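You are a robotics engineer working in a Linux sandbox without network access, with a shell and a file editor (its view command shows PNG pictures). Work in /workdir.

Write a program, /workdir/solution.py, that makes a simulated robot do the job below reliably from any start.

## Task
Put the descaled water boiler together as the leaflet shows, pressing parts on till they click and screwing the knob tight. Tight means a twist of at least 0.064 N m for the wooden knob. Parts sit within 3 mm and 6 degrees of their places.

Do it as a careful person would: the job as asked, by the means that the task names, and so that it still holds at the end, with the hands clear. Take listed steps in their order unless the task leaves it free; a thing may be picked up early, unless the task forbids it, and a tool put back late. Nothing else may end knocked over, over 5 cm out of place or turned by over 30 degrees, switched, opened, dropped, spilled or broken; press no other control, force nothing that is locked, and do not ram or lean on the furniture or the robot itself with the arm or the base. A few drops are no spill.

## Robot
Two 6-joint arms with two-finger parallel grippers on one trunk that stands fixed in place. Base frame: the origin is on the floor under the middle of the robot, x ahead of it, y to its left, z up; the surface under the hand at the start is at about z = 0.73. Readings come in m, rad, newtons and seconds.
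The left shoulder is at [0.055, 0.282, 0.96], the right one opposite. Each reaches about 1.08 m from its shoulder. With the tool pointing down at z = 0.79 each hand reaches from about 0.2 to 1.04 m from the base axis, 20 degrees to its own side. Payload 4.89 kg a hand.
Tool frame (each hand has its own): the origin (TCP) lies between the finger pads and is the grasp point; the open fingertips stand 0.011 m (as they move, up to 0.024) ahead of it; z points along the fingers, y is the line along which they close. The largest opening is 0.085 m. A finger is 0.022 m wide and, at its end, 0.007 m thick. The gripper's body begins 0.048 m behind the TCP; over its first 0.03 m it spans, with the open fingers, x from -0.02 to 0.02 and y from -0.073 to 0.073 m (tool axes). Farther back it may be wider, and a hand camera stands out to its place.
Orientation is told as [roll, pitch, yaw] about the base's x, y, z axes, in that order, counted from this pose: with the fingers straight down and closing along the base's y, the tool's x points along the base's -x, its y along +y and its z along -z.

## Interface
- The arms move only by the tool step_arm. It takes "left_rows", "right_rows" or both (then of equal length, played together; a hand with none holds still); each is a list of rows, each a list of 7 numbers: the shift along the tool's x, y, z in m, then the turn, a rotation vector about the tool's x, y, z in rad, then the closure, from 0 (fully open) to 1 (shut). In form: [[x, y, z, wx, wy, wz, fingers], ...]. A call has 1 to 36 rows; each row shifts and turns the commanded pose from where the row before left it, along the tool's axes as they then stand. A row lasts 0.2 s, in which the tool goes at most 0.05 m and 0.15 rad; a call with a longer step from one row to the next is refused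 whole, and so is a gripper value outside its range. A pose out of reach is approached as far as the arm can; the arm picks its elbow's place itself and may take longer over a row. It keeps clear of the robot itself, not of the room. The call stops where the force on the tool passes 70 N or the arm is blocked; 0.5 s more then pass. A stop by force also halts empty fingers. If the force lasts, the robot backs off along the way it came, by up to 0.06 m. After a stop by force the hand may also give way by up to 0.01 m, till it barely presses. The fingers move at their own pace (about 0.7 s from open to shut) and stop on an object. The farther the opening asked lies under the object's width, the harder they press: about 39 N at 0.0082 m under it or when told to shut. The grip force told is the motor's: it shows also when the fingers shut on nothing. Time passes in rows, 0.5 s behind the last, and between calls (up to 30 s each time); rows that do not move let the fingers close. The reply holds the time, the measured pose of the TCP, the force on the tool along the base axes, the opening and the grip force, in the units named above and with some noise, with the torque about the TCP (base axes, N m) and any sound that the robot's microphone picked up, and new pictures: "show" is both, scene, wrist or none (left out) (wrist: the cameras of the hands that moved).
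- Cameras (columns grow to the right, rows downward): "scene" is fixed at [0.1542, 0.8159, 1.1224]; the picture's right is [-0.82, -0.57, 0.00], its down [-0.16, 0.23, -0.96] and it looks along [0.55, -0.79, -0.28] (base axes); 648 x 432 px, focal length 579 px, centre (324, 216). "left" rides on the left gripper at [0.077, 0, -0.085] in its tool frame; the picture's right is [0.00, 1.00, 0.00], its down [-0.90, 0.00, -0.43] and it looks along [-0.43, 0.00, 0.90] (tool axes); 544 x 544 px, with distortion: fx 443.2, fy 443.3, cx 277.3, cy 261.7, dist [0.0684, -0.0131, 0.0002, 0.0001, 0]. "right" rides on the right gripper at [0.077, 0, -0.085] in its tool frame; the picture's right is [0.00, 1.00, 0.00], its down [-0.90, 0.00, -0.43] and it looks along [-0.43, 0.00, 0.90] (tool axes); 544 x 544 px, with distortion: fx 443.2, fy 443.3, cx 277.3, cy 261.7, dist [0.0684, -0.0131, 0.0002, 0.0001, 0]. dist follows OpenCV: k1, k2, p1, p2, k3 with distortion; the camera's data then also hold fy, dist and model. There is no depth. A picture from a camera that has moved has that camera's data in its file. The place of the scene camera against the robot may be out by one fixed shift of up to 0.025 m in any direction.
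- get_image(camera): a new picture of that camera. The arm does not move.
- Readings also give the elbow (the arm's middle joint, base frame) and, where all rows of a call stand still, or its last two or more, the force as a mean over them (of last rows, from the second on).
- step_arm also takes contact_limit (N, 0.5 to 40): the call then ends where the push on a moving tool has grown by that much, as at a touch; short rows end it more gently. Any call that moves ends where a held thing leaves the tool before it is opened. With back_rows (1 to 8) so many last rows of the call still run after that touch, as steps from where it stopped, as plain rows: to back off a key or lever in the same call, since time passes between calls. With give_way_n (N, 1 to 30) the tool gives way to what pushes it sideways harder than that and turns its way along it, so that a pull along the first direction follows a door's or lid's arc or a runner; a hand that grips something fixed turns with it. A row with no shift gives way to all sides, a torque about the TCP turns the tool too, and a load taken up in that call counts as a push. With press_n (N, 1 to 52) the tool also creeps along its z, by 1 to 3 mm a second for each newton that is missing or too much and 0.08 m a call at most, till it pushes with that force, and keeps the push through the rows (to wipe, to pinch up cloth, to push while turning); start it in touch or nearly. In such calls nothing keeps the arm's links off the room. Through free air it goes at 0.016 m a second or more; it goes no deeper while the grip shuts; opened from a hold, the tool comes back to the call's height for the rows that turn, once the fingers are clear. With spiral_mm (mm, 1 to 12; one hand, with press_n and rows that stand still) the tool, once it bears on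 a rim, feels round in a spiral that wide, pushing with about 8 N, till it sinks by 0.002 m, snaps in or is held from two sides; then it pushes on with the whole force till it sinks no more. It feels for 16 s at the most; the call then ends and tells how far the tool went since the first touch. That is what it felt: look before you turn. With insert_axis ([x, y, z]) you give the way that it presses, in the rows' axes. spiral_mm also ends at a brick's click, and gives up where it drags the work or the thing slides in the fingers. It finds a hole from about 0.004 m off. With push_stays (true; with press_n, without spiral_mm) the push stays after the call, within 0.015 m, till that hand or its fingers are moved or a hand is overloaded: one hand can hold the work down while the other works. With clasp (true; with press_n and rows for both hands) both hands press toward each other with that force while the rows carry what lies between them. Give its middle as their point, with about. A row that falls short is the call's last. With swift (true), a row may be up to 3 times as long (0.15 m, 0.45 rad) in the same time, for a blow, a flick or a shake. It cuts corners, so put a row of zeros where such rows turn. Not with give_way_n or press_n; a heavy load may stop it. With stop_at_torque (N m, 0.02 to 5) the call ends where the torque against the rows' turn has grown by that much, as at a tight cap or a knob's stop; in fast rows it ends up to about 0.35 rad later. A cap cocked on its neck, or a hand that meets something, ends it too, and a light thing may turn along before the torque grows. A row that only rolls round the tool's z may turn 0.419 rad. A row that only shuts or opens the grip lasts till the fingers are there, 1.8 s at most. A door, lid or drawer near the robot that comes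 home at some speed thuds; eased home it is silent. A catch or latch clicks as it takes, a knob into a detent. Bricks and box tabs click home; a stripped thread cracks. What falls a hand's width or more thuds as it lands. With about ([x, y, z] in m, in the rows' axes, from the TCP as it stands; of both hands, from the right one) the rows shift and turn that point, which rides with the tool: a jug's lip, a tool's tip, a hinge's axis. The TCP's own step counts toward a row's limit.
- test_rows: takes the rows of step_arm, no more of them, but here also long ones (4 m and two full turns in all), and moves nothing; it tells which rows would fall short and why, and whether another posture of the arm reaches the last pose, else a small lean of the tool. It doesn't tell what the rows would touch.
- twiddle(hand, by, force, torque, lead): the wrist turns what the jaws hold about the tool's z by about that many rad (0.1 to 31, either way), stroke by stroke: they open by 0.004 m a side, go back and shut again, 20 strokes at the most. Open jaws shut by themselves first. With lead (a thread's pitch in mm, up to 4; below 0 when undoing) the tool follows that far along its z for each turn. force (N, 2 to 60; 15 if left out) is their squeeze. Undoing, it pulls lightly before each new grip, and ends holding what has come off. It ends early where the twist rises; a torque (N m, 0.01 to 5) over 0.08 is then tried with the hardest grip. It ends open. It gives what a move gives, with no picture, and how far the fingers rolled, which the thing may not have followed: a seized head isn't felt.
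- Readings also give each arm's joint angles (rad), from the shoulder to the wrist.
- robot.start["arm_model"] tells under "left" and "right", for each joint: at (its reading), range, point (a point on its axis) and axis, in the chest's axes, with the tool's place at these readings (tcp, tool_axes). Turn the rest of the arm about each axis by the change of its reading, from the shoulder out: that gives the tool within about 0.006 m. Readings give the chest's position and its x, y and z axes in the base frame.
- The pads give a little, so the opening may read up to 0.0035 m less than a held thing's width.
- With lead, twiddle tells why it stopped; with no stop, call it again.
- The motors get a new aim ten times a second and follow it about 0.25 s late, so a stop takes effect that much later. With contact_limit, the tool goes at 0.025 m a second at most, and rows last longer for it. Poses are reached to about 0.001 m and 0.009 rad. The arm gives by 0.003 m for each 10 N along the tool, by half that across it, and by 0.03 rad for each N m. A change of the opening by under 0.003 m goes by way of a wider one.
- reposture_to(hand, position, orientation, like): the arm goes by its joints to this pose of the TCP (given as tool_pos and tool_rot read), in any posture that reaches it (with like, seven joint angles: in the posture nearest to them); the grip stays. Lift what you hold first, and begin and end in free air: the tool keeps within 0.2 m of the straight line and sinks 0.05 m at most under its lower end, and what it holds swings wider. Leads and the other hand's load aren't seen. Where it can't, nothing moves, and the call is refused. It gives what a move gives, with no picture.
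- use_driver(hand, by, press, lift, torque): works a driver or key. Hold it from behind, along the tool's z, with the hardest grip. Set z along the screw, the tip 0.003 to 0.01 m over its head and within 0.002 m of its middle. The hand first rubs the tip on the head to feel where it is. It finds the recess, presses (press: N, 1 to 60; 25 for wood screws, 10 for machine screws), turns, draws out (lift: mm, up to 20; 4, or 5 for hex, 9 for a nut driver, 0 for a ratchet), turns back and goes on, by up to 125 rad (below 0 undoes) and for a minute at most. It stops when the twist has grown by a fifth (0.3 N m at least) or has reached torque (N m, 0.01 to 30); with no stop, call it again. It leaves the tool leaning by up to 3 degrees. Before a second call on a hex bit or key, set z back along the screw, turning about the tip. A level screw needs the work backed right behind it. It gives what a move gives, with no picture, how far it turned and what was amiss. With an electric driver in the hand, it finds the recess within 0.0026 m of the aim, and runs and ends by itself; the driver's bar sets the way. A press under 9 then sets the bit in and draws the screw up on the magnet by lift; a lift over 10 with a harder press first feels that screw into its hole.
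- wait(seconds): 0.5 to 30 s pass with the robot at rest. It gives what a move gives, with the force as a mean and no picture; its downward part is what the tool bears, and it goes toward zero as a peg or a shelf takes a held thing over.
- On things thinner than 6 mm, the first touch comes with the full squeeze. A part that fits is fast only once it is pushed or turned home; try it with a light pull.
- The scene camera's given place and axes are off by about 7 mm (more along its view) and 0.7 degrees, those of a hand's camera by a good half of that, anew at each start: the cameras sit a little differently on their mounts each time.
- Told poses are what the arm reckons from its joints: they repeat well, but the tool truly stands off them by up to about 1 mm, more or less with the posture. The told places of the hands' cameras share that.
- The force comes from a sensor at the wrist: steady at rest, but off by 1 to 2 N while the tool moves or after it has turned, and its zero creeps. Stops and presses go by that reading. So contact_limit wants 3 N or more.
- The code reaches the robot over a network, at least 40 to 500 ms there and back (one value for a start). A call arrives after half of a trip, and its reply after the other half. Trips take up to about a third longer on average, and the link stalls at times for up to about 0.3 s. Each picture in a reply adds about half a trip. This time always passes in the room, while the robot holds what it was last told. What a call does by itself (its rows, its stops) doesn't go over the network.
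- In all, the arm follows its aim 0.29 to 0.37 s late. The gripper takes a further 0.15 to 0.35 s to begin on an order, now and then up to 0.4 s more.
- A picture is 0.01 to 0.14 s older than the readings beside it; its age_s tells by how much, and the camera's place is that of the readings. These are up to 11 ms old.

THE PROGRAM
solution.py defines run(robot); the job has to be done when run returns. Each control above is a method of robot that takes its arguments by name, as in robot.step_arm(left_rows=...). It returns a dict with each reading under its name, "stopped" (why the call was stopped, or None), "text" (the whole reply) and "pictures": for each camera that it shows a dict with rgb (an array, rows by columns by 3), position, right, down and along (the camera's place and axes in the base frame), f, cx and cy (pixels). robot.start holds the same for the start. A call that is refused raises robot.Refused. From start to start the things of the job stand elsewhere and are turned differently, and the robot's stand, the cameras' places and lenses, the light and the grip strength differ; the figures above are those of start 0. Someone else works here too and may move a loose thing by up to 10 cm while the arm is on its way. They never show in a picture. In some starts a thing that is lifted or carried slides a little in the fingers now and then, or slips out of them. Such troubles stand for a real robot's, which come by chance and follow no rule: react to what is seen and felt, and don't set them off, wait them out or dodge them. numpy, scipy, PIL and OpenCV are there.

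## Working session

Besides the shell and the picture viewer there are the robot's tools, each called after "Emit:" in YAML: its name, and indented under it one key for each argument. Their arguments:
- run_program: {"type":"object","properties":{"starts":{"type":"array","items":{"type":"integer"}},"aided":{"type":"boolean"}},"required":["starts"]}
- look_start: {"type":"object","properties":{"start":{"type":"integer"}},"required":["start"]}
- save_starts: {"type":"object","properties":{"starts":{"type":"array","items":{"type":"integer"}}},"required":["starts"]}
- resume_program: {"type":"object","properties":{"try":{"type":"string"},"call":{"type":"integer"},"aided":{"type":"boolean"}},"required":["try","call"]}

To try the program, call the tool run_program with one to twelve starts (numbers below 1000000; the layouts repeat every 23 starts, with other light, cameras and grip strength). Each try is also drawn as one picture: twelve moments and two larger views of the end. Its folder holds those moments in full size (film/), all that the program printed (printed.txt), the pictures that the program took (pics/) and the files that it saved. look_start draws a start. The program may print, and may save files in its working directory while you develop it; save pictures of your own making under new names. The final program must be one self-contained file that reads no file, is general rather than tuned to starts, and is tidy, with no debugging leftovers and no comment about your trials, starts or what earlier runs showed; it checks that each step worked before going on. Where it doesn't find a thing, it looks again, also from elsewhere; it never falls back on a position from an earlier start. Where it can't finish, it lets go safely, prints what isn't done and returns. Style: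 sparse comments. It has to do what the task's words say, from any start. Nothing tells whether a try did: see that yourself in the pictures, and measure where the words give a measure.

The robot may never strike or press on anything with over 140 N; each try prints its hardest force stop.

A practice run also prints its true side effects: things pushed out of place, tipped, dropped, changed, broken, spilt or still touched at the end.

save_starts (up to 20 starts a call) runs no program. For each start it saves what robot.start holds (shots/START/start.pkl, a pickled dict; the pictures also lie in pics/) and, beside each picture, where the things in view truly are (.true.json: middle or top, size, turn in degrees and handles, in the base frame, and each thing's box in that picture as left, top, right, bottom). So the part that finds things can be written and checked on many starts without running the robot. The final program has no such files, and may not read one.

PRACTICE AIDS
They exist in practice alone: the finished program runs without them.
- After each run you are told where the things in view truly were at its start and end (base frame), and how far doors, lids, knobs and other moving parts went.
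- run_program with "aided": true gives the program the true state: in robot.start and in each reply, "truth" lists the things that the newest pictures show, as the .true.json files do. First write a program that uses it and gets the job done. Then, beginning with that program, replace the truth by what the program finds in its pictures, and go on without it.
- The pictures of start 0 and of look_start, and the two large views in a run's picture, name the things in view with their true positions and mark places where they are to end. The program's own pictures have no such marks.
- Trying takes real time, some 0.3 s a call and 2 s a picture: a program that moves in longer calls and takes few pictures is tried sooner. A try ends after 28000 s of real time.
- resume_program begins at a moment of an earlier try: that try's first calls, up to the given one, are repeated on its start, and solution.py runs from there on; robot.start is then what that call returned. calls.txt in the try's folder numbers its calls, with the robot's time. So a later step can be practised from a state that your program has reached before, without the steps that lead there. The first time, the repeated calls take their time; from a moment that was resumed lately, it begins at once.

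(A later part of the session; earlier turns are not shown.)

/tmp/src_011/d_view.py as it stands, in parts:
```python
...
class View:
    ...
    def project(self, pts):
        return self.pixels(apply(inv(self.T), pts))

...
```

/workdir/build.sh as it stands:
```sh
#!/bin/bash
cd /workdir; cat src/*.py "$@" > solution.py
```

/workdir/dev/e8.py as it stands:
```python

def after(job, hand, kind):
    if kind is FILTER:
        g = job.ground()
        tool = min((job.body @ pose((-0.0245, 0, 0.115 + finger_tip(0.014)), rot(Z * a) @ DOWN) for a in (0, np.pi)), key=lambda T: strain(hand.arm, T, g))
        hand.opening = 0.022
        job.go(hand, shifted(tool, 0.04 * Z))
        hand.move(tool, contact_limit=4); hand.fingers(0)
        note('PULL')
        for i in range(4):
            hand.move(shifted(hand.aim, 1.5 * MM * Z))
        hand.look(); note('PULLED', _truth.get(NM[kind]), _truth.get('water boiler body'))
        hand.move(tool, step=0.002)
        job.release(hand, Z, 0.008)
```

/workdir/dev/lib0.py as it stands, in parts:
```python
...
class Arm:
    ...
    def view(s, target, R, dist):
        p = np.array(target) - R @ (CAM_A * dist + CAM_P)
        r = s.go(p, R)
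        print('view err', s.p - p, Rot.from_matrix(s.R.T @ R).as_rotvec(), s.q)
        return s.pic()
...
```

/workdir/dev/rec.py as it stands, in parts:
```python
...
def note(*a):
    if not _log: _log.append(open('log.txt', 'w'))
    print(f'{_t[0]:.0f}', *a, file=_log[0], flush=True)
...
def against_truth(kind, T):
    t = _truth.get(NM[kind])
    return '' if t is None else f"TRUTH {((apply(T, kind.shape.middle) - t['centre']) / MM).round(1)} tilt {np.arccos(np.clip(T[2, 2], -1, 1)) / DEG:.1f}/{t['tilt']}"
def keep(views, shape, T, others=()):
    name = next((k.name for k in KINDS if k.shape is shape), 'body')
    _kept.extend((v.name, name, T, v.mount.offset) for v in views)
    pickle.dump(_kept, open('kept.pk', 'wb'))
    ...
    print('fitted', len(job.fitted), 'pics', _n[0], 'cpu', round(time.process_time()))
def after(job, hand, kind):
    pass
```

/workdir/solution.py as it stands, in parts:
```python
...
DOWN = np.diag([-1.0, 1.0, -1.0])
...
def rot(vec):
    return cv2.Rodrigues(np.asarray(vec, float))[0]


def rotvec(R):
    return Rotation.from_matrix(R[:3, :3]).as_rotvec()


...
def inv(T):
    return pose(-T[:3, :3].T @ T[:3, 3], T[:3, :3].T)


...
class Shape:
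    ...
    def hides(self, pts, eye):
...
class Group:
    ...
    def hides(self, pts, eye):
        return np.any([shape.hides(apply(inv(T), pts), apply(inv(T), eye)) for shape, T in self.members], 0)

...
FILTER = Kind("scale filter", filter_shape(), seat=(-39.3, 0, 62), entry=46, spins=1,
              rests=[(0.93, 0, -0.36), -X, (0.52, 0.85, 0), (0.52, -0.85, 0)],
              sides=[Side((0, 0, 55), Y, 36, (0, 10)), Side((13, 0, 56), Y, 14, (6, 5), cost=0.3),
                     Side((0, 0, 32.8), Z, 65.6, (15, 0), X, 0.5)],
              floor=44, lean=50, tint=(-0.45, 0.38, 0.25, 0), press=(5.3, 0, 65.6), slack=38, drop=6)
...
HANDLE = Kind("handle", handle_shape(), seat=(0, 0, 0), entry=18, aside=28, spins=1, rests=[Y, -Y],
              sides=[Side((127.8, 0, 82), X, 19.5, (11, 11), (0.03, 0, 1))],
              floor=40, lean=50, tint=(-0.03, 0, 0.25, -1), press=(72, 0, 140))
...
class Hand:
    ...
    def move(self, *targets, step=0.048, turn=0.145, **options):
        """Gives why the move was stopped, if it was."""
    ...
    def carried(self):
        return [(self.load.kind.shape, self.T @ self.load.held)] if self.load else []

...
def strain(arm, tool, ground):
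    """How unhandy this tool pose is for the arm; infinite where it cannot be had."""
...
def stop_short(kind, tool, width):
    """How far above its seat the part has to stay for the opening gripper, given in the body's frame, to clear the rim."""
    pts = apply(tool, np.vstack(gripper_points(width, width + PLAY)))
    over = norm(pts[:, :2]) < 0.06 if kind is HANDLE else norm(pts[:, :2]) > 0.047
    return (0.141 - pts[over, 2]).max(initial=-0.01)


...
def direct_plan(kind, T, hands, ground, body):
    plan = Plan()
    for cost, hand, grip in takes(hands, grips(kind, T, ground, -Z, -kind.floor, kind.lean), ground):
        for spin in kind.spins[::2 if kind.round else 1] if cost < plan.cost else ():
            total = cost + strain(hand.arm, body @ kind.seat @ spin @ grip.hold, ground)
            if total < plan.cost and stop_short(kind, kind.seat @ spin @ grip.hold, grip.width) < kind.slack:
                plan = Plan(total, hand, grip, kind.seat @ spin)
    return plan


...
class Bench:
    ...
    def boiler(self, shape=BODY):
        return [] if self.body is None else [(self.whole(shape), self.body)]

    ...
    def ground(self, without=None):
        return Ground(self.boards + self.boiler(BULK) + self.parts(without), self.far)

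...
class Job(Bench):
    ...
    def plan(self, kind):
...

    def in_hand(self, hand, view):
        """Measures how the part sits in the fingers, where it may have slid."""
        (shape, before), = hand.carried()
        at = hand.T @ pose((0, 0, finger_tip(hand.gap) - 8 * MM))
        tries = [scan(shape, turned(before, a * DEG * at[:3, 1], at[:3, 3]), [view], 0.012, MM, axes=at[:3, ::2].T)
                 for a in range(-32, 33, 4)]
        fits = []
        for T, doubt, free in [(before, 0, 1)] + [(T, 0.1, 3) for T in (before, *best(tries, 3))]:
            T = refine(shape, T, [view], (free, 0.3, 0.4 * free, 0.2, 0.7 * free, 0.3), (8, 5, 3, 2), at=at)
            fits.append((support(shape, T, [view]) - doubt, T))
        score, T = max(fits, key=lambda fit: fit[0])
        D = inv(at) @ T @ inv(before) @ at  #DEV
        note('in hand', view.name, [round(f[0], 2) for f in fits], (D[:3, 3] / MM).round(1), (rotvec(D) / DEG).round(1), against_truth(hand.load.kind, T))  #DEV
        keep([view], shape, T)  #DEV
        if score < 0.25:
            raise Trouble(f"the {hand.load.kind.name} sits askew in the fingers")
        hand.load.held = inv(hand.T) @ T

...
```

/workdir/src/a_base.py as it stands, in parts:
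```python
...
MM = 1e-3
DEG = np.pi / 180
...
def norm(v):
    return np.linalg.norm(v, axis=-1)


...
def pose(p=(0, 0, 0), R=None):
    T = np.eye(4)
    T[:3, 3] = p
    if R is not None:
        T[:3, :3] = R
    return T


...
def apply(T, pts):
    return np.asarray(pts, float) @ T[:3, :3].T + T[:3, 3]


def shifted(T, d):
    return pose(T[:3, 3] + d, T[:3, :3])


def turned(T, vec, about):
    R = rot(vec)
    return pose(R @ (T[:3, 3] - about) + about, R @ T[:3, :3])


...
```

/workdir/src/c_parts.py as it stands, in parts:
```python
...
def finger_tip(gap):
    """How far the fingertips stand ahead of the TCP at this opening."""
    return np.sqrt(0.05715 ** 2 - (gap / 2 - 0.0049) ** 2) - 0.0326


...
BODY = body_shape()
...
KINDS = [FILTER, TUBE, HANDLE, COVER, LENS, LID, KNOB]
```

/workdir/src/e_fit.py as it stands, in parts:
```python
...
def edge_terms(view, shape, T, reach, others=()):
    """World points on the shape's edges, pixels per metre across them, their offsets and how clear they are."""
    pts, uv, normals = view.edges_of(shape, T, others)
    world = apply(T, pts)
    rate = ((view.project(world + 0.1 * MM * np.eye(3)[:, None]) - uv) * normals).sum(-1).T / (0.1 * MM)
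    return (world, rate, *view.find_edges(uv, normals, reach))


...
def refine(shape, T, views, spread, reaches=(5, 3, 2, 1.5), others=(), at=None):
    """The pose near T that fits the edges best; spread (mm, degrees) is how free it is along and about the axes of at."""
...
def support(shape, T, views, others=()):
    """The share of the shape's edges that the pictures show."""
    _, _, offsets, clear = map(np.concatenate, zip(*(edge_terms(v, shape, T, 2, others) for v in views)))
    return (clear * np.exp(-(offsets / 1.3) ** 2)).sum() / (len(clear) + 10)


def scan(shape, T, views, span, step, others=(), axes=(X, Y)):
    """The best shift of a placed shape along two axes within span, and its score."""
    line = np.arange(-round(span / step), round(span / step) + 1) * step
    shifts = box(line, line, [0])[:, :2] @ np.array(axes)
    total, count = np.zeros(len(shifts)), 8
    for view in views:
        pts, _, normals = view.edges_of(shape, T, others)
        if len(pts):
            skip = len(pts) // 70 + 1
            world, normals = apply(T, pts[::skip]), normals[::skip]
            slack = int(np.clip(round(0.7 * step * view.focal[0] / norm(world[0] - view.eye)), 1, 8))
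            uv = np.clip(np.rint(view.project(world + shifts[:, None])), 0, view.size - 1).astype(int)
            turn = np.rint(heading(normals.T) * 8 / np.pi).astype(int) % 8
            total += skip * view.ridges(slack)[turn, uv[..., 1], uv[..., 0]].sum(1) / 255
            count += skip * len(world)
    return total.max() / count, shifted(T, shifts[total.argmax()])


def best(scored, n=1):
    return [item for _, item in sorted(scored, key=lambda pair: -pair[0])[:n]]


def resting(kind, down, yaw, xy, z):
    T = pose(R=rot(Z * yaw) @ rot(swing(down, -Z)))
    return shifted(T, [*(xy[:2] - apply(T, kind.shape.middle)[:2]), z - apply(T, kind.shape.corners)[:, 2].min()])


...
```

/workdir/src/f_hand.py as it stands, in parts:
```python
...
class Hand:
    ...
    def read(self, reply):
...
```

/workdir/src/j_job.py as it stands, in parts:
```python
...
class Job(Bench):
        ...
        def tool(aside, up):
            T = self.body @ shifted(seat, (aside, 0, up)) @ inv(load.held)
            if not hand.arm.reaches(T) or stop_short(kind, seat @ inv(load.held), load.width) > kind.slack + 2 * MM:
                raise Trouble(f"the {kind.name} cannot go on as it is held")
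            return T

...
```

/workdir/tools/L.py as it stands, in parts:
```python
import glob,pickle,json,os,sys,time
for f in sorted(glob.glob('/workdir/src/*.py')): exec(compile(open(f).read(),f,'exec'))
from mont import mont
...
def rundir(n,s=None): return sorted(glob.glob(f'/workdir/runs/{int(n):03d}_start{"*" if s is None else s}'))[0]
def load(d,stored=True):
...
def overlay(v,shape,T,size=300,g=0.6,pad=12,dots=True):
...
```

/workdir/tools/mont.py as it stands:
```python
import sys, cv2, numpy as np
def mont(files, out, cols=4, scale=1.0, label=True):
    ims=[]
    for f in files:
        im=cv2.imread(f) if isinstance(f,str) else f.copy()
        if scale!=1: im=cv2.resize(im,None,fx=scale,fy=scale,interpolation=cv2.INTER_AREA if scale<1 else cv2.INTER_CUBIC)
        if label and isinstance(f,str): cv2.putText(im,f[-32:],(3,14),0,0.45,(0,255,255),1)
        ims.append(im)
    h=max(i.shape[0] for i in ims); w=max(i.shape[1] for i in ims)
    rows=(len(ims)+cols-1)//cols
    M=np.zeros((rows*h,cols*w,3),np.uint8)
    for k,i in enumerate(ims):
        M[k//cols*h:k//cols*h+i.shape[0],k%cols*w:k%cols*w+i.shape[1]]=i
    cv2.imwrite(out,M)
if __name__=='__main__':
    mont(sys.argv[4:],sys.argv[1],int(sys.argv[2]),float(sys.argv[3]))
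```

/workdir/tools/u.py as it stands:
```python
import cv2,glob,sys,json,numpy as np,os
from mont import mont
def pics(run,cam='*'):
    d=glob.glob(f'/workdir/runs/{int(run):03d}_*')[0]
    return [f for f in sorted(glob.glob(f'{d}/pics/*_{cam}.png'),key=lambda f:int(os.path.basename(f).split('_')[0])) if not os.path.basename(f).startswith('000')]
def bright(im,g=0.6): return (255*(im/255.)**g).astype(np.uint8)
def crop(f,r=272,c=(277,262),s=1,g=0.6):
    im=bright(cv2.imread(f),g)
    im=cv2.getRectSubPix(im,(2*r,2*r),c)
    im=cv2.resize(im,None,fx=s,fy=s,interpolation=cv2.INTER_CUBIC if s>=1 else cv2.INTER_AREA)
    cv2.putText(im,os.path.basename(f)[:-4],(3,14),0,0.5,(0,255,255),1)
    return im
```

Emit:
run_program:
  starts: [1,3]
  aided: true

```text
start 1: the program ran to its end; ended at 532 s after 259 calls; force stops 0; side effects: none; picture: runs/012_start1/film.png
truly, at the start (base frame, m): water boiler body middle [0.654, 0.031, 0.8], turned -94.0 degrees; scale filter middle [0.6, 0.22, 0.742], turned 104.0 degrees; steam tube middle [0.533, 0.206, 0.789], turned -89.0 degrees; water boiler handle middle [0.587, -0.19, 0.75], turned -89.0 degrees; switch cover middle [0.477, -0.376, 0.747], turned 77.0 degrees; lamp lens middle [0.692, -0.214, 0.748], turned -58.0 degrees; water boiler lid middle [0.701, 0.371, 0.756], turned -99.0 degrees; wooden knob middle [0.569, 0.352, 0.749], turned 146.0 degrees; boiler lid board middle [0.602, 0.297, 0.744], turned -89.0 degrees; boiler handle board middle [0.604, -0.242, 0.738], turned -89.0 degrees; cup middle [0.864, -0.117, 0.767], turned -86.0 degrees; saucer middle [0.863, -0.1, 0.741], turned -90.0 degrees
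truly, at the end (base frame, m): water boiler body middle [0.654, 0.046, 0.8], turned -95.0 degrees; scale filter middle [0.602, 0.22, 0.742], turned 103.0 degrees; steam tube middle [0.533, 0.206, 0.789], turned -89.0 degrees; water boiler handle middle [0.587, -0.19, 0.75], turned -89.0 degrees; switch cover middle [0.477, -0.376, 0.747], turned 77.0 degrees; lamp lens middle [0.692, -0.214, 0.748], turned -58.0 degrees; water boiler lid middle [0.701, 0.371, 0.756], turned -99.0 degrees; wooden knob middle [0.569, 0.352, 0.749], turned 146.0 degrees
truly, parts that move: kettle lid turns from 0 (shut) to 82 (open) degrees: -0 at the start, -0 to -0 on the way, -0 at the end; kettle switch turns from 0 (shut) to 14 (open) degrees: 0 at the start, 0 to 0 on the way, 0 at the end
trying again: the scale filter does not go in
trying again: the scale filter does not go in
trying again: the scale filter does not go in
trying again: the scale filter does not go in
giving up: too many tries
fitted 0 pics 44 cpu 47

start 3: the program ran to its end; ended at 337 s after 167 calls; force stops 0; side effects: none; picture: runs/012_start3/film.png
truly, at the start (base frame, m): water boiler body middle [0.738, 0.115, 0.8], turned -111.0 degrees; scale filter middle [0.638, 0.252, 0.739], turned 52.0 degrees; steam tube middle [0.66, 0.314, 0.789], turned -99.0 degrees; water boiler handle middle [0.71, -0.103, 0.75], turned -93.0 degrees; switch cover middle [0.557, -0.177, 0.738], turned 79.0 degrees; lamp lens middle [0.618, -0.235, 0.748], turned 144.0 degrees; water boiler lid middle [0.765, 0.3, 0.756], turned 50.0 degrees; wooden knob middle [0.686, 0.45, 0.749], turned 29.0 degrees; boiler lid board middle [0.743, 0.391, 0.744], turned -99.0 degrees; boiler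 handle board middle [0.723, -0.156, 0.738], turned -93.0 degrees
truly, at the end (base frame, m): water boiler body middle [0.739, 0.115, 0.8], turned -111.0 degrees; scale filter middle [0.749, 0.145, 0.825], turned -111.0 degrees; steam tube middle [0.755, 0.105, 0.759], turned -33.0 degrees; water boiler handle middle [0.71, -0.103, 0.75], turned -93.0 degrees; lamp lens middle [0.618, -0.235, 0.748], turned 144.0 degrees; water boiler lid middle [0.765, 0.3, 0.756], turned 50.0 degrees; wooden knob middle [0.686, 0.45, 0.749], turned 29.0 degrees
truly, parts that move: kettle lid turns from 0 (shut) to 82 (open) degrees: -0 at the start, -0 to -0 on the way, -0 at the end
giving up: the steam tube did not go home
fitted 1 pics 63 cpu 63
```

```bash
cd /workdir && cat > lg <<'E'
#!/bin/bash
# lg RUN START [from to] : overview, or everything between two times
f=$(printf "/workdir/runs/%03d_start%s/log.txt" $1 $2)
if [ -z "$3" ]; then grep -v "  mv\| spot " $f | cut -c1-${W:-170}; else awk -v a=$3 -v b=$4 '$1>=a && $1<=b' $f | grep -v " spot " | cut -c1-${W:-150}; fi
E
chmod +x lg; ./lg 12 1 | head -36; echo; ./lg 12 3 | tail -n +4
```

```text
0 boards ['[0.6016 0.2975 0.73  ] 0.5', '[ 0.6021 -0.2415  0.73  ] 0.9'] body 0.69 [0.654  0.0333 0.73  ] -94.0
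64 body 14 0.6 [ 0.3 -0.9] 0.3
88 body 17 0.7 [0.5 1.5] -0.4
88 awkward 0.78
96 close scale filter 20 [(0.72, 0.4), (0.67, 0.4), (0.27, 0.0), (0.26, 0.4)] 1 [0.6085 0.1887 0.7398] [103.5  68.8  -0. ] TRUTH [0.6 1.6 1.2] tilt 68.8/69
96 direct scale filter 1.0
96 plan ('left', array([-8.9,  0. , 66.7]), array([ 0.71,  0.  , -0.71]), array([ 0.09, -0.39, -0.91]), array([-0.21,  0.89, -0.4 ]))
102 hover 22 0.66 [-0.3  0.5]
113 in hand 23 [0.56, 0.47, 0.74, 0.49, 0.27] [0.3 0.1 2.1] [-0.1  6.9  0.2] TRUTH [ 0.4 -3.6  0.8] tilt 7.0/1
113 body 23 0.72 [0.  0.2] 0.2
116 in hand 24 [0.84, 0.75, 0.75, 0.5, 0.38] [-0.1  0.   0.1] [-0.  -0.   0.1] TRUTH [ 0.4 -3.8  0.2] tilt 0.4/7
116 body 24 0.67 [-0.4  0.1] -0.3
120 probe 0 0 over 45.1 short 32.9 [-0.3 -0.7] 
124 probe 1.2 0.0 over 45.0 short 32.9 [ 1.  -0.5] 
127 probe 1.2 1.0 over 45.2 short 32.9 [0.6 0.7] 
130 probe 1.2 2.1 over 45.3 short 32.9 [-0.6  1.1] 
134 probe 1.2 3.1 over 45.1 short 32.9 [-1.   0.4] 
138 probe 1.2 4.2 over 45.0 short 32.9 [-0.2 -0.1] 
141 probe 1.2 5.2 over 45.0 short 32.9 [ 0.8 -0.5] 
145 probe 2.4 0.0 over 45.2 short 32.9 [ 2. -0.] 
148 probe 2.4 0.6 over 45.2 short 32.9 [1.9 0.9] 
152 probe 2.4 1.3 over 45.1 short 32.9 [0.7 2.3] 
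155 probe 2.4 1.9 over 45.1 short 32.9 [-0.7  2.6] 
159 probe 2.4 2.5 over 44.6 short 32.9 [-1.9  2. ] 
162 probe 2.4 3.1 over 44.9 short 32.9 [-2.3  0.8] 
166 probe 2.4 3.8 over 44.9 short 32.9 [-1.7 -1.3] 
169 probe 2.4 4.4 over 44.9 short 32.9 [-0.6 -1.6] 
173 probe 2.4 5.0 over 45.0 short 32.9 [ 0.7 -2.2] 
176 probe 2.4 5.7 over 45.0 short 32.9 [ 2.3 -1.3] 
176 TROUBLE the scale filter does not go in
184 in hand 25 [0.62, 0.27, 0.77, 0.58, 0.54] [-6.2 -0.2  8.7] [ 0.   0.3 -0.1] TRUTH [ 0.4 -0.3 -4.9] tilt 68.4/77
202 close scale filter 26 [(0.7, 0.4), (0.64, 0.4), (0.3, -0.0), (0.28, 0.0)] 1 [0.6081 0.1908 0.7396] [103.3  68.8   0. ] TRUTH [0.3 0.7 1. ] tilt 68.8/69
202 direct scale filter 1.0
202 plan ('left', array([-8.9,  0. , 66.7]), array([ 0.71,  0.  , -0.71]), array([ 0.09, -0.39, -0.91]), array([-0.21,  0.89, -0.4 ]))
208 hover 28 0.64 [-0.1  0.4]
219 in hand 29 [0.58, 0.49, 0.68, 0.51, 0.55] [0.2 0.1 2.6] [-0.   7.5  0. ] TRUTH [ 0.6 -3.4  0.5] tilt 7.7/1

83 awkward 0.93
90 close scale filter 20 [(0.75, 0.5), (0.54, 0.4), (0.48, 0.4), (0.44, 0.4)] 1 [0.6177 0.2258 0.7311] [51.7 60.7  0.5] TRUTH [ 0.2 -0.2  0.2] tilt 60.7/61
90 direct scale filter inf
90 detour 2.15 [0.7939 0.4533 0.7396] [120.   68.8   0. ]
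90 plan ('left', array([-14.3,   0. ,  63.3]), array([ 0.87,  0.  , -0.5 ]), array([-0.01, -0.01, -1.  ]), array([-0.62, -0.79,  0.01]))
100 hover 22 0.88 [0.2 0.1]
109 in hand 23 [0.6, 0.7, 0.69, 0.66, 0.68] [-0.1  0.1  2.2] [ 0.  -4.  -0.1] TRUTH [-0.1  0.3  0.9] tilt 64.9/65
123 close scale filter 24 [(0.76, 0.4), (0.7, 0.4), (0.3, 0.0), (0.27, 0.3)] 1 [0.7951 0.4524 0.7393] [120.3  68.8  -0. ] TRUTH [-0.  -0.4  0.6] tilt 68.8/69
123 direct scale filter 0.97
123 plan ('left', array([-8.9,  0. , 66.7]), array([ 0.71,  0.  , -0.71]), array([ 0.2 , -0.35, -0.91]), array([-0.46,  0.79, -0.4 ]))
129 hover 26 0.61 [-0.6  0.9]
140 in hand 27 [0.51, 0.48, 0.6, 0.32, 0.65] [-0.4  0.   3.1] [ 0.   8.6 -0. ] TRUTH [-2.  -4.9 -0.2] tilt 8.9/0
140 body 27 0.67 [0.2 0.5] -0.2
149 boards ['[ 0.7228 -0.1567  0.73  ] -2.5', '[0.7426 0.3908 0.73  ] -9.3'] body 0.66 [0.7384 0.1162 0.73  ] -110.4
188 in hand 40 [0.78, 0.73, 0.66, 0.51, 0.64] [0.9 0.1 0.3] [-0.   0.1  0. ] TRUTH [-1.1 -4.3  1.6] tilt 0.2/8
188 body 40 0.7 [0.8 0.2] -0.1
196 boards ['[ 0.7231 -0.1568  0.73  ] -2.5', '[0.7427 0.3911 0.73  ] -9.3'] body 0.66 [0.7388 0.1164 0.73  ] -110.5
234 in hand 53 [0.6, 0.43, 0.63, 0.62, 0.25] [-0.5 -0.   5.7] [ 0.   1.6 -0. ] TRUTH [ 0.1 -0.9  1.9] tilt 1.7/0
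234 body 53 0.68 [ 0.1 -0.1] 0.0
237 in hand 54 [0.63, 0.53, 0.53, 0.54, 0.44] [-0.  -0.  -0.1] [ 0.   0.3 -0. ] TRUTH [-0.6 -1.4  2. ] tilt 0.3/1
237 body 54 0.71 [0.1 0.1] -0.0
240 probe 0 0 over 48.0 short 27.3 [0.1 0.1] 
243 probe 1.2 0.0 over 47.8 short 27.3 [ 1.2 -0.2] 
246 probe 1.2 1.0 over 48.0 short 27.3 [1.  1.3] 
248 probe 1.2 2.1 over 47.7 short 27.3 [-0.7  1. ] 
256 probe 1.2 3.1 over 29.4 short 27.3 [-0.8 -0.8] 
260 body 55 0.75 [0.1 0.2] -0.0
260 sits 55 0.65 [0.  0.1 0.4]
269 push 10 -0.0 
272 push 22 -0.1 
276 push 38 -0.1 
282 PULL
286 PULLED {'name': 'scale filter', 'centre': [0.75, 0.145, 0.831], 'size': [0.022, 0.036, 0.066], 'yaw': -111.0, 'tilt': 1, 'foot_top_z': [0.797, 0.864]} {'name': 'water
297 close steam tube 57 [(0.81, 1.0), (0.75, 1.0), (0.32, -0.0), (0.27, -0.1)] 1 [0.6598 0.314  0.7381] 0.0 TRUTH [-0.2  0.   0.6] tilt 0.0/0
297 direct steam tube 0.17
297 plan ('left', array([  0.,   0., 109.]), array([ 0.,  0., -1.]), array([-0.,  0., -1.]), array([-1., -0.,  0.]))
300 hover 59 0.7 [ 0.2 -0. ]
308 in hand 60 [0.7, 0.6, 0.6, 0.47, 0.53] [ 0.2  0.1 -0. ] [-0.1  0.   0. ] TRUTH [ 0.6 -0.2 -0.2] tilt 0.3/0
308 body 60 0.63 [ 0.1 -0.6] -0.1
314 in hand 61 [0.31, 0.21, 0.33, 0.15, 0.19] [-3.9  0.2  1.9] [ -0.1 -19.8  -0. ] TRUTH [ 6.4 16.7  0. ] tilt 19.6/0
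314 body 61 0.59 [-0.4  0.2] 0.2
319 probe 0 0 over 24.5 short 25.3 [ 0.5 -0. ] 
324 body 62 0.63 [0.3 0.4] -0.1
324 sits 62 0.15 [-0.  -0.4  1.7]
330 push 10 -6.1 
331 LOST the steam tube did not go home
```

```bash
cd /workdir && ./lg 12 3 276 290; cat > tools/ov.py <<'E'
from L import *
# ov.py RUN START SIZE name:view ...
d=rundir(sys.argv[1],sys.argv[2]); V=load(d); K=pickle.load(open(d+'/kept.pk','rb')); S={k.name:k.shape for k in KINDS}; S['body']=BODY
ims=[]; size=int(sys.argv[3])
for a in sys.argv[4:]:
    nm,n=a.split(':'); dots=not n.endswith('-'); n=int(n.rstrip('-'))
    k=[k for k in K if k[0]==n and nm in k[1]][-1]; V[n].mount.offset=k[3]
    ims.append(overlay(V[n],S[k[1]],k[2],size,0.55,dots=dots))
mont(ims,'/workdir/v/a.png',min(len(ims),1400//size),1)
E
cd tools; python3 ov.py 12 3 460 filter:27 filter:27- filter:54 filter:23 tube:61 tube:60
```

```text
276    mv l 19 38 [0.7515 0.1485 0.8818] err [ 0.1  0.1 22.7] 9 F [-1.  0.  4.] gap 0.0 row 18 (left hand): the force on the tool changed by as much a
276 push 38 -0.1 
277    mv l 1  [0.7509 0.1488 0.9207] err [-0.5  0.3 -1.1] 5 F [-0.  0. -0.] gap 0.0  
278    mv l 3  [0.7482 0.1396 0.9091] err [ 0.5  0.1 -0.4] 4 F [-0.  0.  0.] gap 22.0  
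281    mv l 1 4 [0.7477 0.1397 0.869 ] err [-0.   0.2 -0.5] 4 F [-0.  0. -0.] gap 22.0  
282    mv l 1  [0.7477 0.1397 0.8689] err [-0.   0.1 -0.4] 4 F [-1.  0. -0.] gap 14.0  
282 PULL
283    mv l 1  [0.7474 0.1395 0.8706] err [-0.3 -0.1 -0. ] 2 F [-0. -1. -1.] gap 14.0  
284    mv l 1  [0.7474 0.1393 0.8715] err [-0.2 -0.3 -0.6] 1 F [-0. -0. -1.] gap 14.0  
285    mv l 1  [0.7476 0.1395 0.8736] err [0.1 0.  0.2] 1 F [ 0.  0. -1.] gap 14.0  
286    mv l 1  [0.7475 0.1395 0.8748] err [-0.   0.  -0.2] 1 F [ 0.  0. -1.] gap 14.0  
286 PULLED {'name': 'scale filter', 'centre': [0.75, 0.145, 0.831], 'size': [0.022, 0.036, 0.066], 'yaw': -111.0, 'tilt': 1, 'foot_top_z': [0.797, 0.8
287    mv l 3  [0.7476 0.1393 0.8692] err [-0.1 -0.2 -0.3] 5 F [-0.  0.  0.] gap 14.0  
289    mv l 1  [0.7476 0.1394 0.8692] err [-0.1 -0.  -0.2] 3 F [-0.  0. -0.] gap 21.7  
290    mv l 3  [0.7478 0.1394 0.905 ] err [ 0.1 -0.   0.7] 2 F [ 0.  0. -1.] gap 21.7  
```

View /workdir/v/a.png

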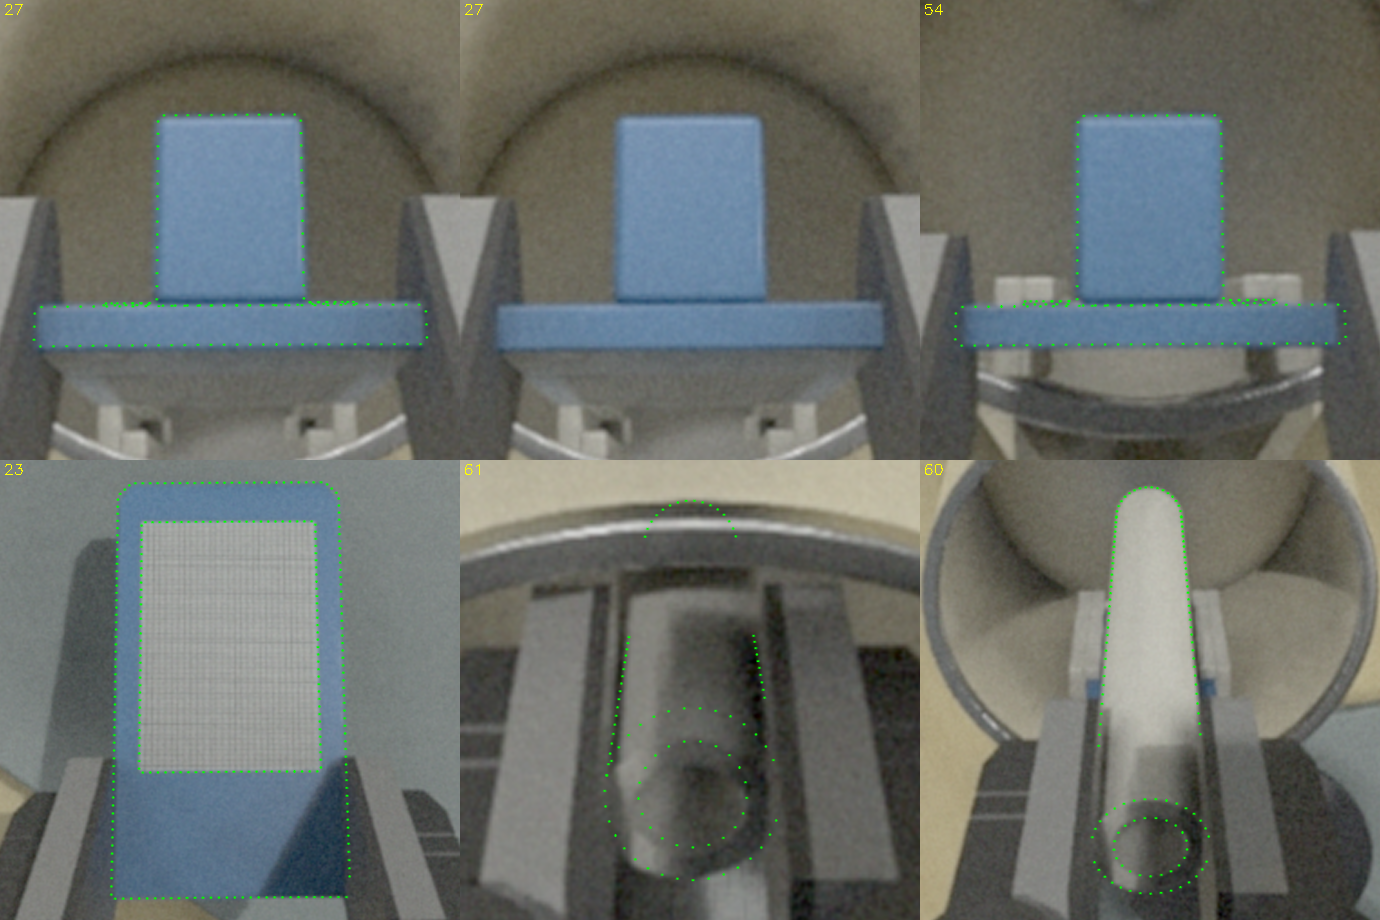

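```bash
cd /workdir && ls v/ | head -40; ls runs/003_start0/pics | head -30 | tr '\n' ' '
```

```text
a.png
b.png
c.png
cal1.pkl
cal2.pkl
cal3.pkl
cal4.pkl
cal5.pkl
cal6.pkl
d.png
000_left.json 000_left.png 000_right.json 000_right.png 000_scene.json 000_scene.png 002_left.json 002_left.png 004_left.json 004_left.png 007_left.json 007_left.png 009_left.json 009_left.png 011_left.json 011_left.png 014_left.json 014_left.png 016_left.json 016_left.png 018_left.json 018_left.png 021_left.json 021_left.png 023_left.json 023_left.png 025_left.json 025_left.png 026_scene.json 026_scene.png 
```

```bash
cd /workdir/tools && python3 -c "
import cv2,glob
from mont import mont
from u import bright
fs=sorted(glob.glob('../runs/003_start0/pics/*left.png'))[1:]
ims=[]
for f in fs:
    im=bright(cv2.imread(f),0.8); cv2.putText(im,f[-12:-9],(5,40),0,1.3,(0,0,255),3); ims.append(im)
mont(ims,'../v/a.png',6,0.4)"
```

```text
(no output)
```

View /workdir/v/a.png

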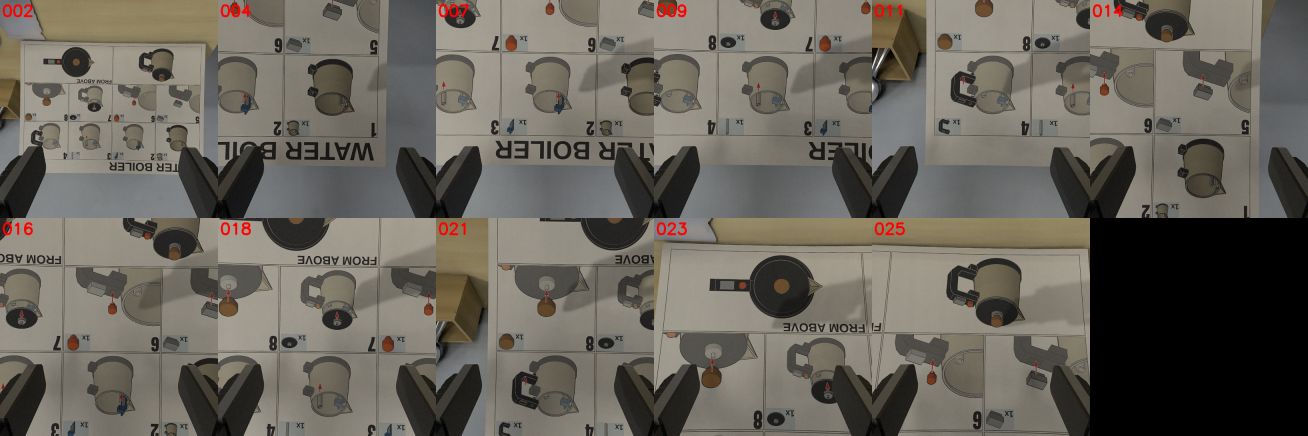

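```bash
cd /workdir/tools && python3 -c "
import cv2,glob
from mont import mont
from u import bright
a=cv2.imread('../runs/003_start0/pics/007_left.png')[115:345,160:390][::-1,::-1]
b=cv2.imread('../runs/003_start0/pics/009_left.png')[115:345,160:390][::-1,::-1]
mont([cv2.resize(bright(x.copy(),0.7),None,fx=2.8,fy=2.8,interpolation=cv2.INTER_CUBIC) for x in (a,b)],'../v/a.png',2,1)"
```

```text
(no output)
```

View /workdir/v/a.png

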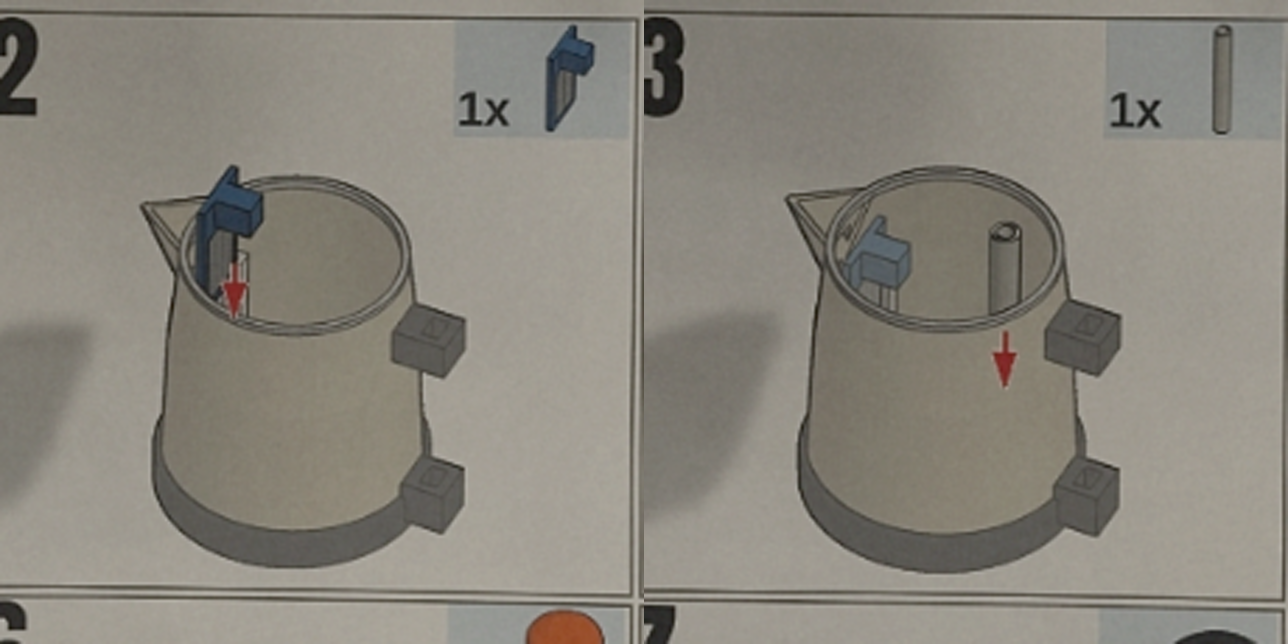

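```bash
cd /workdir && cat > tools/ed.py <<'E'
def sub(f,a,b,n=1):
    f='/workdir/src/'+f+'.py'; s=open(f).read(); assert s.count(a)>=1,(f,a); open(f,'w').write(s.replace(a,b,n))
def fn(f,name,new):
    """replace a function or method whole"""
    import ast
    f='/workdir/src/'+f+'.py'; s=open(f).read(); L=s.split('\n')
    ns=[n for n in ast.walk(ast.parse(s)) if isinstance(n,(ast.FunctionDef,ast.ClassDef)) and n.name==name and n.col_offset<=4]
    assert len(ns)==1,(name,len(ns)); n=ns[0]
    a=min([n.lineno]+[d.lineno for d in n.decorator_list])
    new=new.strip('\n').split('\n') if new.strip() else []
    open(f,'w').write('\n'.join(L[:a-1]+new+L[n.end_lineno+(0 if new else 1 if n.col_offset else 2):]))
E
cd tools && python3 - <<'E'
from ed import *
sub('e_fit','''def scan(''','''def evidence(shape, T, view, others=()):
    """The length of the shape's edges that the picture shows, less a part of the length that it does not."""
    world, _, offsets, clear = edge_terms(view, shape, T, 2, others)
    cell = 1.5 * shape.gap * view.focal[0] / norm(apply(T, shape.middle) - view.eye)
    _, index, crowd = np.unique(np.rint(view.project(world) / cell) @ (1, 1e4), return_inverse=True, return_counts=True)
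    return ((clear * np.exp(-(offsets / 1.3) ** 2) - 0.2) / crowd[index]).sum() * cell


def scan(''')
sub('e_fit','''def resting(''','''def slides(shape, T, view, at, spread, others=()):
    """Fits of a part that may have slid and swung between the pads, which bear at at."""
    tries = [scan(shape, turned(T, a * DEG * at[:3, 1], at[:3, 3]), [view], 0.012, MM, others, at[:3, [0, 2]].T)
             for a in range(-30, 31, 3)]
    return [refine(shape, start, [view], spread, (6, 4, 3, 2), others, at) for start in (T, *best(tries, 4))]


def resting(''')
E
cat > t8.py <<'E'
from L import *
S={k.name:k for k in KINDS}; rng=np.random.default_rng(0)
def fit(shape,before,v,others):
    at=v.tool@pose((0,0,finger_tip(v.gap)-8*MM))
    firm=refine(shape,before,[v],(1,0.3,0.4,0.2,0.7,0.3),(6,4,3,2),others,at)
    fits=slides(shape,before,v,at,(3,0.3,2,0.2,3,0.3),others)
    e0=evidence(shape,firm,v,others); es=[evidence(shape,T,v,others) for T in fits]
    T=fits[np.argmax(es)] if max(es)>1.25*e0+25 else firm
    return firm,T,e0,max(es),support(shape,firm,[v],others)
def dev(shape,A,B): return norm(apply(A,shape.corners)-apply(B,shape.corners)).max()/MM
for s in (1,3,0):
    d=rundir(11,s); V=load(d); K=pickle.load(open(d+'/kept.pk','rb'))
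    ns=[int(l.split()[3]) for l in open(d+'/log.txt') if ' in hand ' in l]
    for n in ns:
        k=[k for k in K if k[0]==n and k[1]!='body'][0]; B=[k for k in K if k[0]<=n and k[1]=='body'][-1][2]
        v=V[n]; shape=S[k[1]].shape; T0=k[2]; oth=[(BODY,B)]
        firm,T,e0,e1,sup=fit(shape,T0,v,oth)
        out=f'{s} {n} {k[1][:12]:12} sup {sup:.2f} e {e0:.0f} {e1:.0f} dev {dev(shape,T0,firm):.1f} {dev(shape,T0,T):.1f} |'
        c=apply(v.tool,(0,0,finger_tip(v.gap)-8*MM))
        for dz,a in ((3,0),(0,4),(5,-8)):
            P=shifted(turned(T0,a*DEG*v.tool[:3,1],c),dz*MM*Z)
            firm,T,e0,e1,sup=fit(shape,P,v,oth)
            out+=f' {sup:.2f} {e0:4.0f} {e1:4.0f} mv {dev(shape,P,firm):.1f} err {dev(shape,T0,T):.1f} |'
        print(out)
E
python3 t8.py
```

```text
1 23 scale filter sup 0.59 e 330 365 dev 0.2 0.2 | 0.63  354  364 mv 0.5 err 2.8 | 0.68  345  354 mv 0.8 err 3.8 | 0.33  131  344 mv 1.8 err 4.0 |
1 24 scale filter sup 0.62 e 340 375 dev 0.2 0.2 | 0.65  341  346 mv 0.5 err 2.8 | 0.66  336  376 mv 0.7 err 3.6 | 0.30   71  338 mv 0.3 err 3.6 |
1 41 steam tube   sup 0.68 e 235 233 dev 0.0 0.0 | 0.62  188  229 mv 1.0 err 3.3 | 0.56  206  228 mv 0.9 err 5.6 | 0.32   67  246 mv 2.7 err 2.2 |
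1 42 steam tube   sup 0.54 e 186 181 dev 0.1 0.1 | 0.45  129  197 mv 0.9 err 8.8 | 0.45  152  213 mv 2.0 err 4.5 | 0.39   87  216 mv 1.7 err 4.2 |
1 69 handle       sup 0.48 e 472 496 dev 0.6 0.6 | 0.28  192  498 mv 0.6 err 4.2 | 0.47  469  498 mv 1.3 err 4.2 | 0.27  155  497 mv 1.4 err 4.3 |
1 75 handle       sup 0.48 e 565 581 dev 1.0 1.0 | 0.36  302  364 mv 1.5 err 3.8 | 0.35  325  497 mv 0.6 err 3.8 | 0.27  145  587 mv 0.5 err 1.3 |
1 79 handle       sup 0.38 e 252 370 dev 0.8 14.9 | 0.45  306  368 mv 1.7 err 2.6 | 0.41  310  361 mv 0.8 err 5.3 | 0.26  110  370 mv 0.3 err 16.4 |
1 80 handle       sup 0.40 e 268 408 dev 1.0 9.0 | 0.44  332  422 mv 1.8 err 2.5 | 0.46  361  410 mv 1.7 err 6.2 | 0.24   81  415 mv 0.5 err 8.7 |
1 92 switch cover sup 0.43 e 121 172 dev 0.4 0.4 | 0.36   82  172 mv 1.8 err 13.4 | 0.29   48  172 mv 0.5 err 13.4 | 0.17  -13  132 mv 0.7 err 21.6 |
1 93 switch cover sup 0.44 e 128 162 dev 0.2 0.2 | 0.40  113  164 mv 1.9 err 3.3 | 0.35   77  163 mv 1.0 err 13.5 | 0.26   30   95 mv 1.0 err 19.0 |
1 120 lamp lens    sup 0.67 e 73 100 dev 0.1 0.1 | 0.63   81   93 mv 1.5 err 2.0 | 0.65   82   84 mv 0.7 err 1.0 | 0.44   43  101 mv 0.7 err 7.3 |
1 121 lamp lens    sup 0.63 e 80 95 dev 0.1 0.1 | 0.60   79   99 mv 1.2 err 2.1 | 0.61   68   90 mv 0.8 err 1.0 | 0.49   51   93 mv 0.6 err 6.7 |
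1 146 lid          sup 0.65 e 614 614 dev 0.1 0.1 | 0.50  365  614 mv 2.3 err 0.1 | 0.45  308  624 mv 1.8 err 0.1 | 0.36  162  614 mv 1.6 err 0.1 |
1 147 lid          sup 0.65 e 590 591 dev 0.1 0.1 | 0.44  263  597 mv 2.5 err 0.1 | 0.56  459  593 mv 3.1 err 1.0 | 0.33  134  594 mv 1.8 err 0.1 |
1 213 knob         sup 0.65 e 255 249 dev 0.2 0.2 | 0.39  117  244 mv 1.2 err 0.8 | 0.61  214  246 mv 0.4 err 1.1 | 0.25   22  144 mv 0.4 err 11.7 |
1 214 knob         sup 0.63 e 238 239 dev 0.2 0.2 | 0.44  141  238 mv 1.4 err 0.9 | 0.60  207  239 mv 0.4 err 1.2 | 0.27   33  153 mv 0.2 err 12.2 |
3 23 scale filter sup 0.77 e 691 710 dev 1.6 1.6 | 0.60  486  711 mv 4.1 err 2.2 | 0.62  522  711 mv 3.5 err 2.4 | 0.39  235  709 mv 0.4 err 2.0 |
3 27 scale filter sup 0.56 e 315 360 dev 0.3 0.3 | 0.61  357  369 mv 0.5 err 2.7 | 0.55  306  317 mv 0.7 err 4.1 | 0.39  204  285 mv 1.4 err 8.8 |
3 28 scale filter sup 0.58 e 332 355 dev 0.2 0.2 | 0.61  324  333 mv 0.6 err 2.7 | 0.59  321  357 mv 0.7 err 3.9 | 0.28   48  355 mv 0.5 err 2.1 |
3 71 steam tube   sup 0.62 e 225 230 dev 0.2 0.2 | 0.57  198  230 mv 1.0 err 3.3 | 0.50  179  227 mv 0.6 err 6.0 | 0.31   76  243 mv 1.5 err 6.0 |
3 72 steam tube   sup 0.48 e 166 197 dev 0.2 0.2 | 0.42  137  197 mv 0.3 err 5.2 | 0.41  133  194 mv 1.4 err 5.9 | 0.41  106  206 mv 0.7 err 11.0 |
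3 98 handle       sup 0.46 e 562 561 dev 0.1 0.1 | 0.48  518  566 mv 2.3 err 4.4 | 0.42  361  558 mv 0.9 err 0.4 | 0.37  262  409 mv 0.5 err 9.8 |
3 102 handle       sup 0.49 e 496 605 dev 0.2 0.2 | 0.32  228  605 mv 0.2 err 12.1 | 0.37  328  589 mv 1.9 err 11.3 | 0.31  218  599 mv 0.6 err 12.2 |
3 103 handle       sup 0.52 e 535 587 dev 0.1 0.1 | 0.36  283  583 mv 0.4 err 10.9 | 0.38  328  556 mv 0.9 err 8.8 | 0.36  242  602 mv 0.8 err 11.0 |
3 115 switch cover sup 0.43 e 118 185 dev 0.4 4.0 | 0.26   41  190 mv 1.4 err 4.2 | 0.37  110  183 mv 0.5 err 4.4 | 0.17   -7  187 mv 1.0 err 4.4 |
3 116 switch cover sup 0.45 e 142 168 dev 0.1 0.1 | 0.25   38  166 mv 0.9 err 5.0 | 0.39  110  170 mv 0.2 err 3.6 | 0.10  -47  167 mv 0.5 err 5.0 |
3 129 lamp lens    sup 0.50 e 78 107 dev 0.2 0.2 | 0.41   56  104 mv 1.3 err 6.9 | 0.48   76  102 mv 0.2 err 1.0 | 0.27   15  112 mv 0.1 err 6.2 |
3 130 lamp lens    sup 0.45 e 63 106 dev 0.3 4.6 | 0.44   48  113 mv 1.3 err 4.1 | 0.43   80  109 mv 0.3 err 1.0 | 0.29   21  111 mv 0.6 err 4.2 |
3 197 lid          sup 0.63 e 615 613 dev 0.1 0.1 | 0.39  250  619 mv 2.6 err 0.2 | 0.47  369  615 mv 1.8 err 0.3 | 0.36  193  612 mv 1.9 err 0.2 |
3 198 lid          sup 0.61 e 581 578 dev 0.0 0.0 | 0.39  219  585 mv 1.9 err 0.0 | 0.47  376  586 mv 1.9 err 0.2 | 0.34  174  590 mv 2.0 err 0.1 |
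3 202 knob         sup 0.54 e 183 216 dev 0.6 0.6 | 0.33   64  216 mv 1.2 err 1.8 | 0.51  173  223 mv 0.7 err 1.5 | 0.25   22  127 mv 0.8 err 11.0 |
3 203 knob         sup 0.50 e 154 195 dev 0.6 0.6 | 0.33   86  160 mv 1.1 err 7.3 | 0.48  148  194 mv 0.9 err 1.5 | 0.26   27  137 mv 0.8 err 11.3 |
0 35 scale filter sup 0.67 e 752 748 dev 0.0 0.0 | 0.25  101  629 mv 0.9 err 0.9 | 0.64  694  757 mv 1.7 err 0.4 | 0.24  109  659 mv 0.3 err 6.6 |
0 39 scale filter sup 0.72 e 684 678 dev 0.1 0.1 | 0.50  365  680 mv 0.5 err 0.1 | 0.64  602  691 mv 3.1 err 1.4 | 0.26   83  685 mv 0.6 err 0.3 |
0 40 scale filter sup 0.71 e 500 478 dev 0.3 0.3 | 0.50  270  427 mv 0.5 err 6.1 | 0.61  368  423 mv 1.2 err 2.9 | 0.30  125  425 mv 1.9 err 5.5 |
0 47 steam tube   sup 0.73 e 258 264 dev 0.1 0.1 | 0.65  216  264 mv 1.1 err 3.3 | 0.55  197  252 mv 1.6 err 4.9 | 0.35   65  258 mv 1.6 err 0.3 |
0 70 handle       sup 0.45 e 453 511 dev 0.7 0.7 | 0.29  173  556 mv 0.9 err 4.9 | 0.46  457  511 mv 1.9 err 3.9 | 0.26  148  550 mv 1.2 err 4.6 |
0 76 handle       sup 0.44 e 403 436 dev 0.9 0.9 | 0.43  364  432 mv 0.7 err 3.5 | 0.42  343  395 mv 1.0 err 4.2 | 0.37  221  432 mv 1.1 err 1.7 |
0 80 handle       sup 0.43 e 412 469 dev 0.4 0.4 | 0.27  173  491 mv 0.9 err 6.3 | 0.43  416  486 mv 1.4 err 4.3 | 0.25  121  492 mv 1.0 err 6.4 |
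0 105 lamp lens    sup 0.45 e 59 109 dev 0.8 7.1 | 0.41   51  109 mv 1.4 err 7.1 | 0.44   57  111 mv 0.7 err 7.2 | 0.25   17  104 mv 0.4 err 8.1 |
0 106 lamp lens    sup 0.48 e 56 99 dev 0.1 4.2 | 0.38   40   81 mv 0.8 err 3.2 | 0.45   65   89 mv 0.1 err 1.1 | 0.21   -0   90 mv 0.2 err 4.7 |
0 175 lid          sup 0.67 e 722 722 dev 0.2 0.2 | 0.37  223  719 mv 0.9 err 0.4 | 0.58  581  730 mv 3.3 err 0.9 | 0.34  203  711 mv 2.2 err 0.4 |
0 176 lid          sup 0.67 e 700 701 dev 0.1 0.1 | 0.40  272  699 mv 1.0 err 0.2 | 0.56  555  701 mv 3.0 err 1.2 | 0.33  183  699 mv 2.1 err 0.2 |
0 242 knob         sup 0.59 e 233 270 dev 0.7 0.7 | 0.35   97  253 mv 1.4 err 1.6 | 0.59  221  254 mv 0.6 err 1.5 | 0.26   31  137 mv 0.6 err 11.4 |
0 243 knob         sup 0.61 e 230 256 dev 0.4 0.4 | 0.34  107  254 mv 1.4 err 0.9 | 0.58  230  272 mv 0.5 err 1.2 | 0.27   54  152 mv 0.4 err 11.6 |
```

```bash
cd /workdir/tools && python3 - <<'E'
from ed import *
fn('j_job','in_hand','''
    def in_hand(self, hand, view):
        """Measures how the part sits in the fingers, where it may have slid."""
        (shape, before), = hand.carried()
        at = hand.T @ pose((0, 0, finger_tip(hand.gap) - 8 * MM))
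        T = refine(shape, before, [view], (1, 0.3, 0.4, 0.2, 0.7, 0.3), (6, 4, 3, 2), self.boiler(), at)
        D = inv(at) @ T @ inv(before) @ at  #DEV
        note('in hand', view.name, round(support(shape, T, [view], self.boiler()), 2), (D[:3, 3] / MM).round(1), (rotvec(D) / DEG).round(1), against_truth(hand.load.kind, T))  #DEV
        keep([view], shape, T)  #DEV
        hand.load.held = inv(hand.T) @ T
''')
sub('h_grip','''            total = cost + strain(hand.arm, body @ kind.seat @ spin @ grip.hold, ground)
            if total < plan.cost and stop_short(kind, kind.seat @ spin @ grip.hold, grip.width) < kind.slack:
''','''            tool = kind.seat @ spin @ grip.hold
            blind = BODY.hides(apply(kind.seat, [1.2 * kind.entry * Z]), (tool @ hand.camera)[:3, 3] + kind.entry * Z)[0]
            total = cost + strain(hand.arm, body @ tool, ground) + 0.3 * (blind and kind is not HANDLE)
            if total < plan.cost and stop_short(kind, tool, grip.width) < kind.slack:
''')
open('/workdir/dev/e8.py','w').write('''
def after(job, hand, kind):
    if kind is FILTER:
        g = job.ground()
        tool = min((job.body @ pose((-0.034, 0, 0.1276 + finger_tip(0.0)), rot(Z * a) @ DOWN) for a in (0, np.pi)), key=lambda T: strain(hand.arm, T, g))
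        hand.move(shifted(tool, 0.003 * Z), contact_limit=4)
        note('HARD')
        for i in range(6):
            hand.move(*[hand.T] * 10, press_n=(10, 20, 30, 40, 48, 52)[i])
        hand.aim = hand.T
        hand.move(shifted(tool, 0.04 * Z))
        note('HARD END', hand.sounds)
''')
E
cd ..; ./build.sh dev/rec.py dev/e8.py; python3 -m pyflakes solution.py
```

```text
python3.13: No module named pyflakes
```

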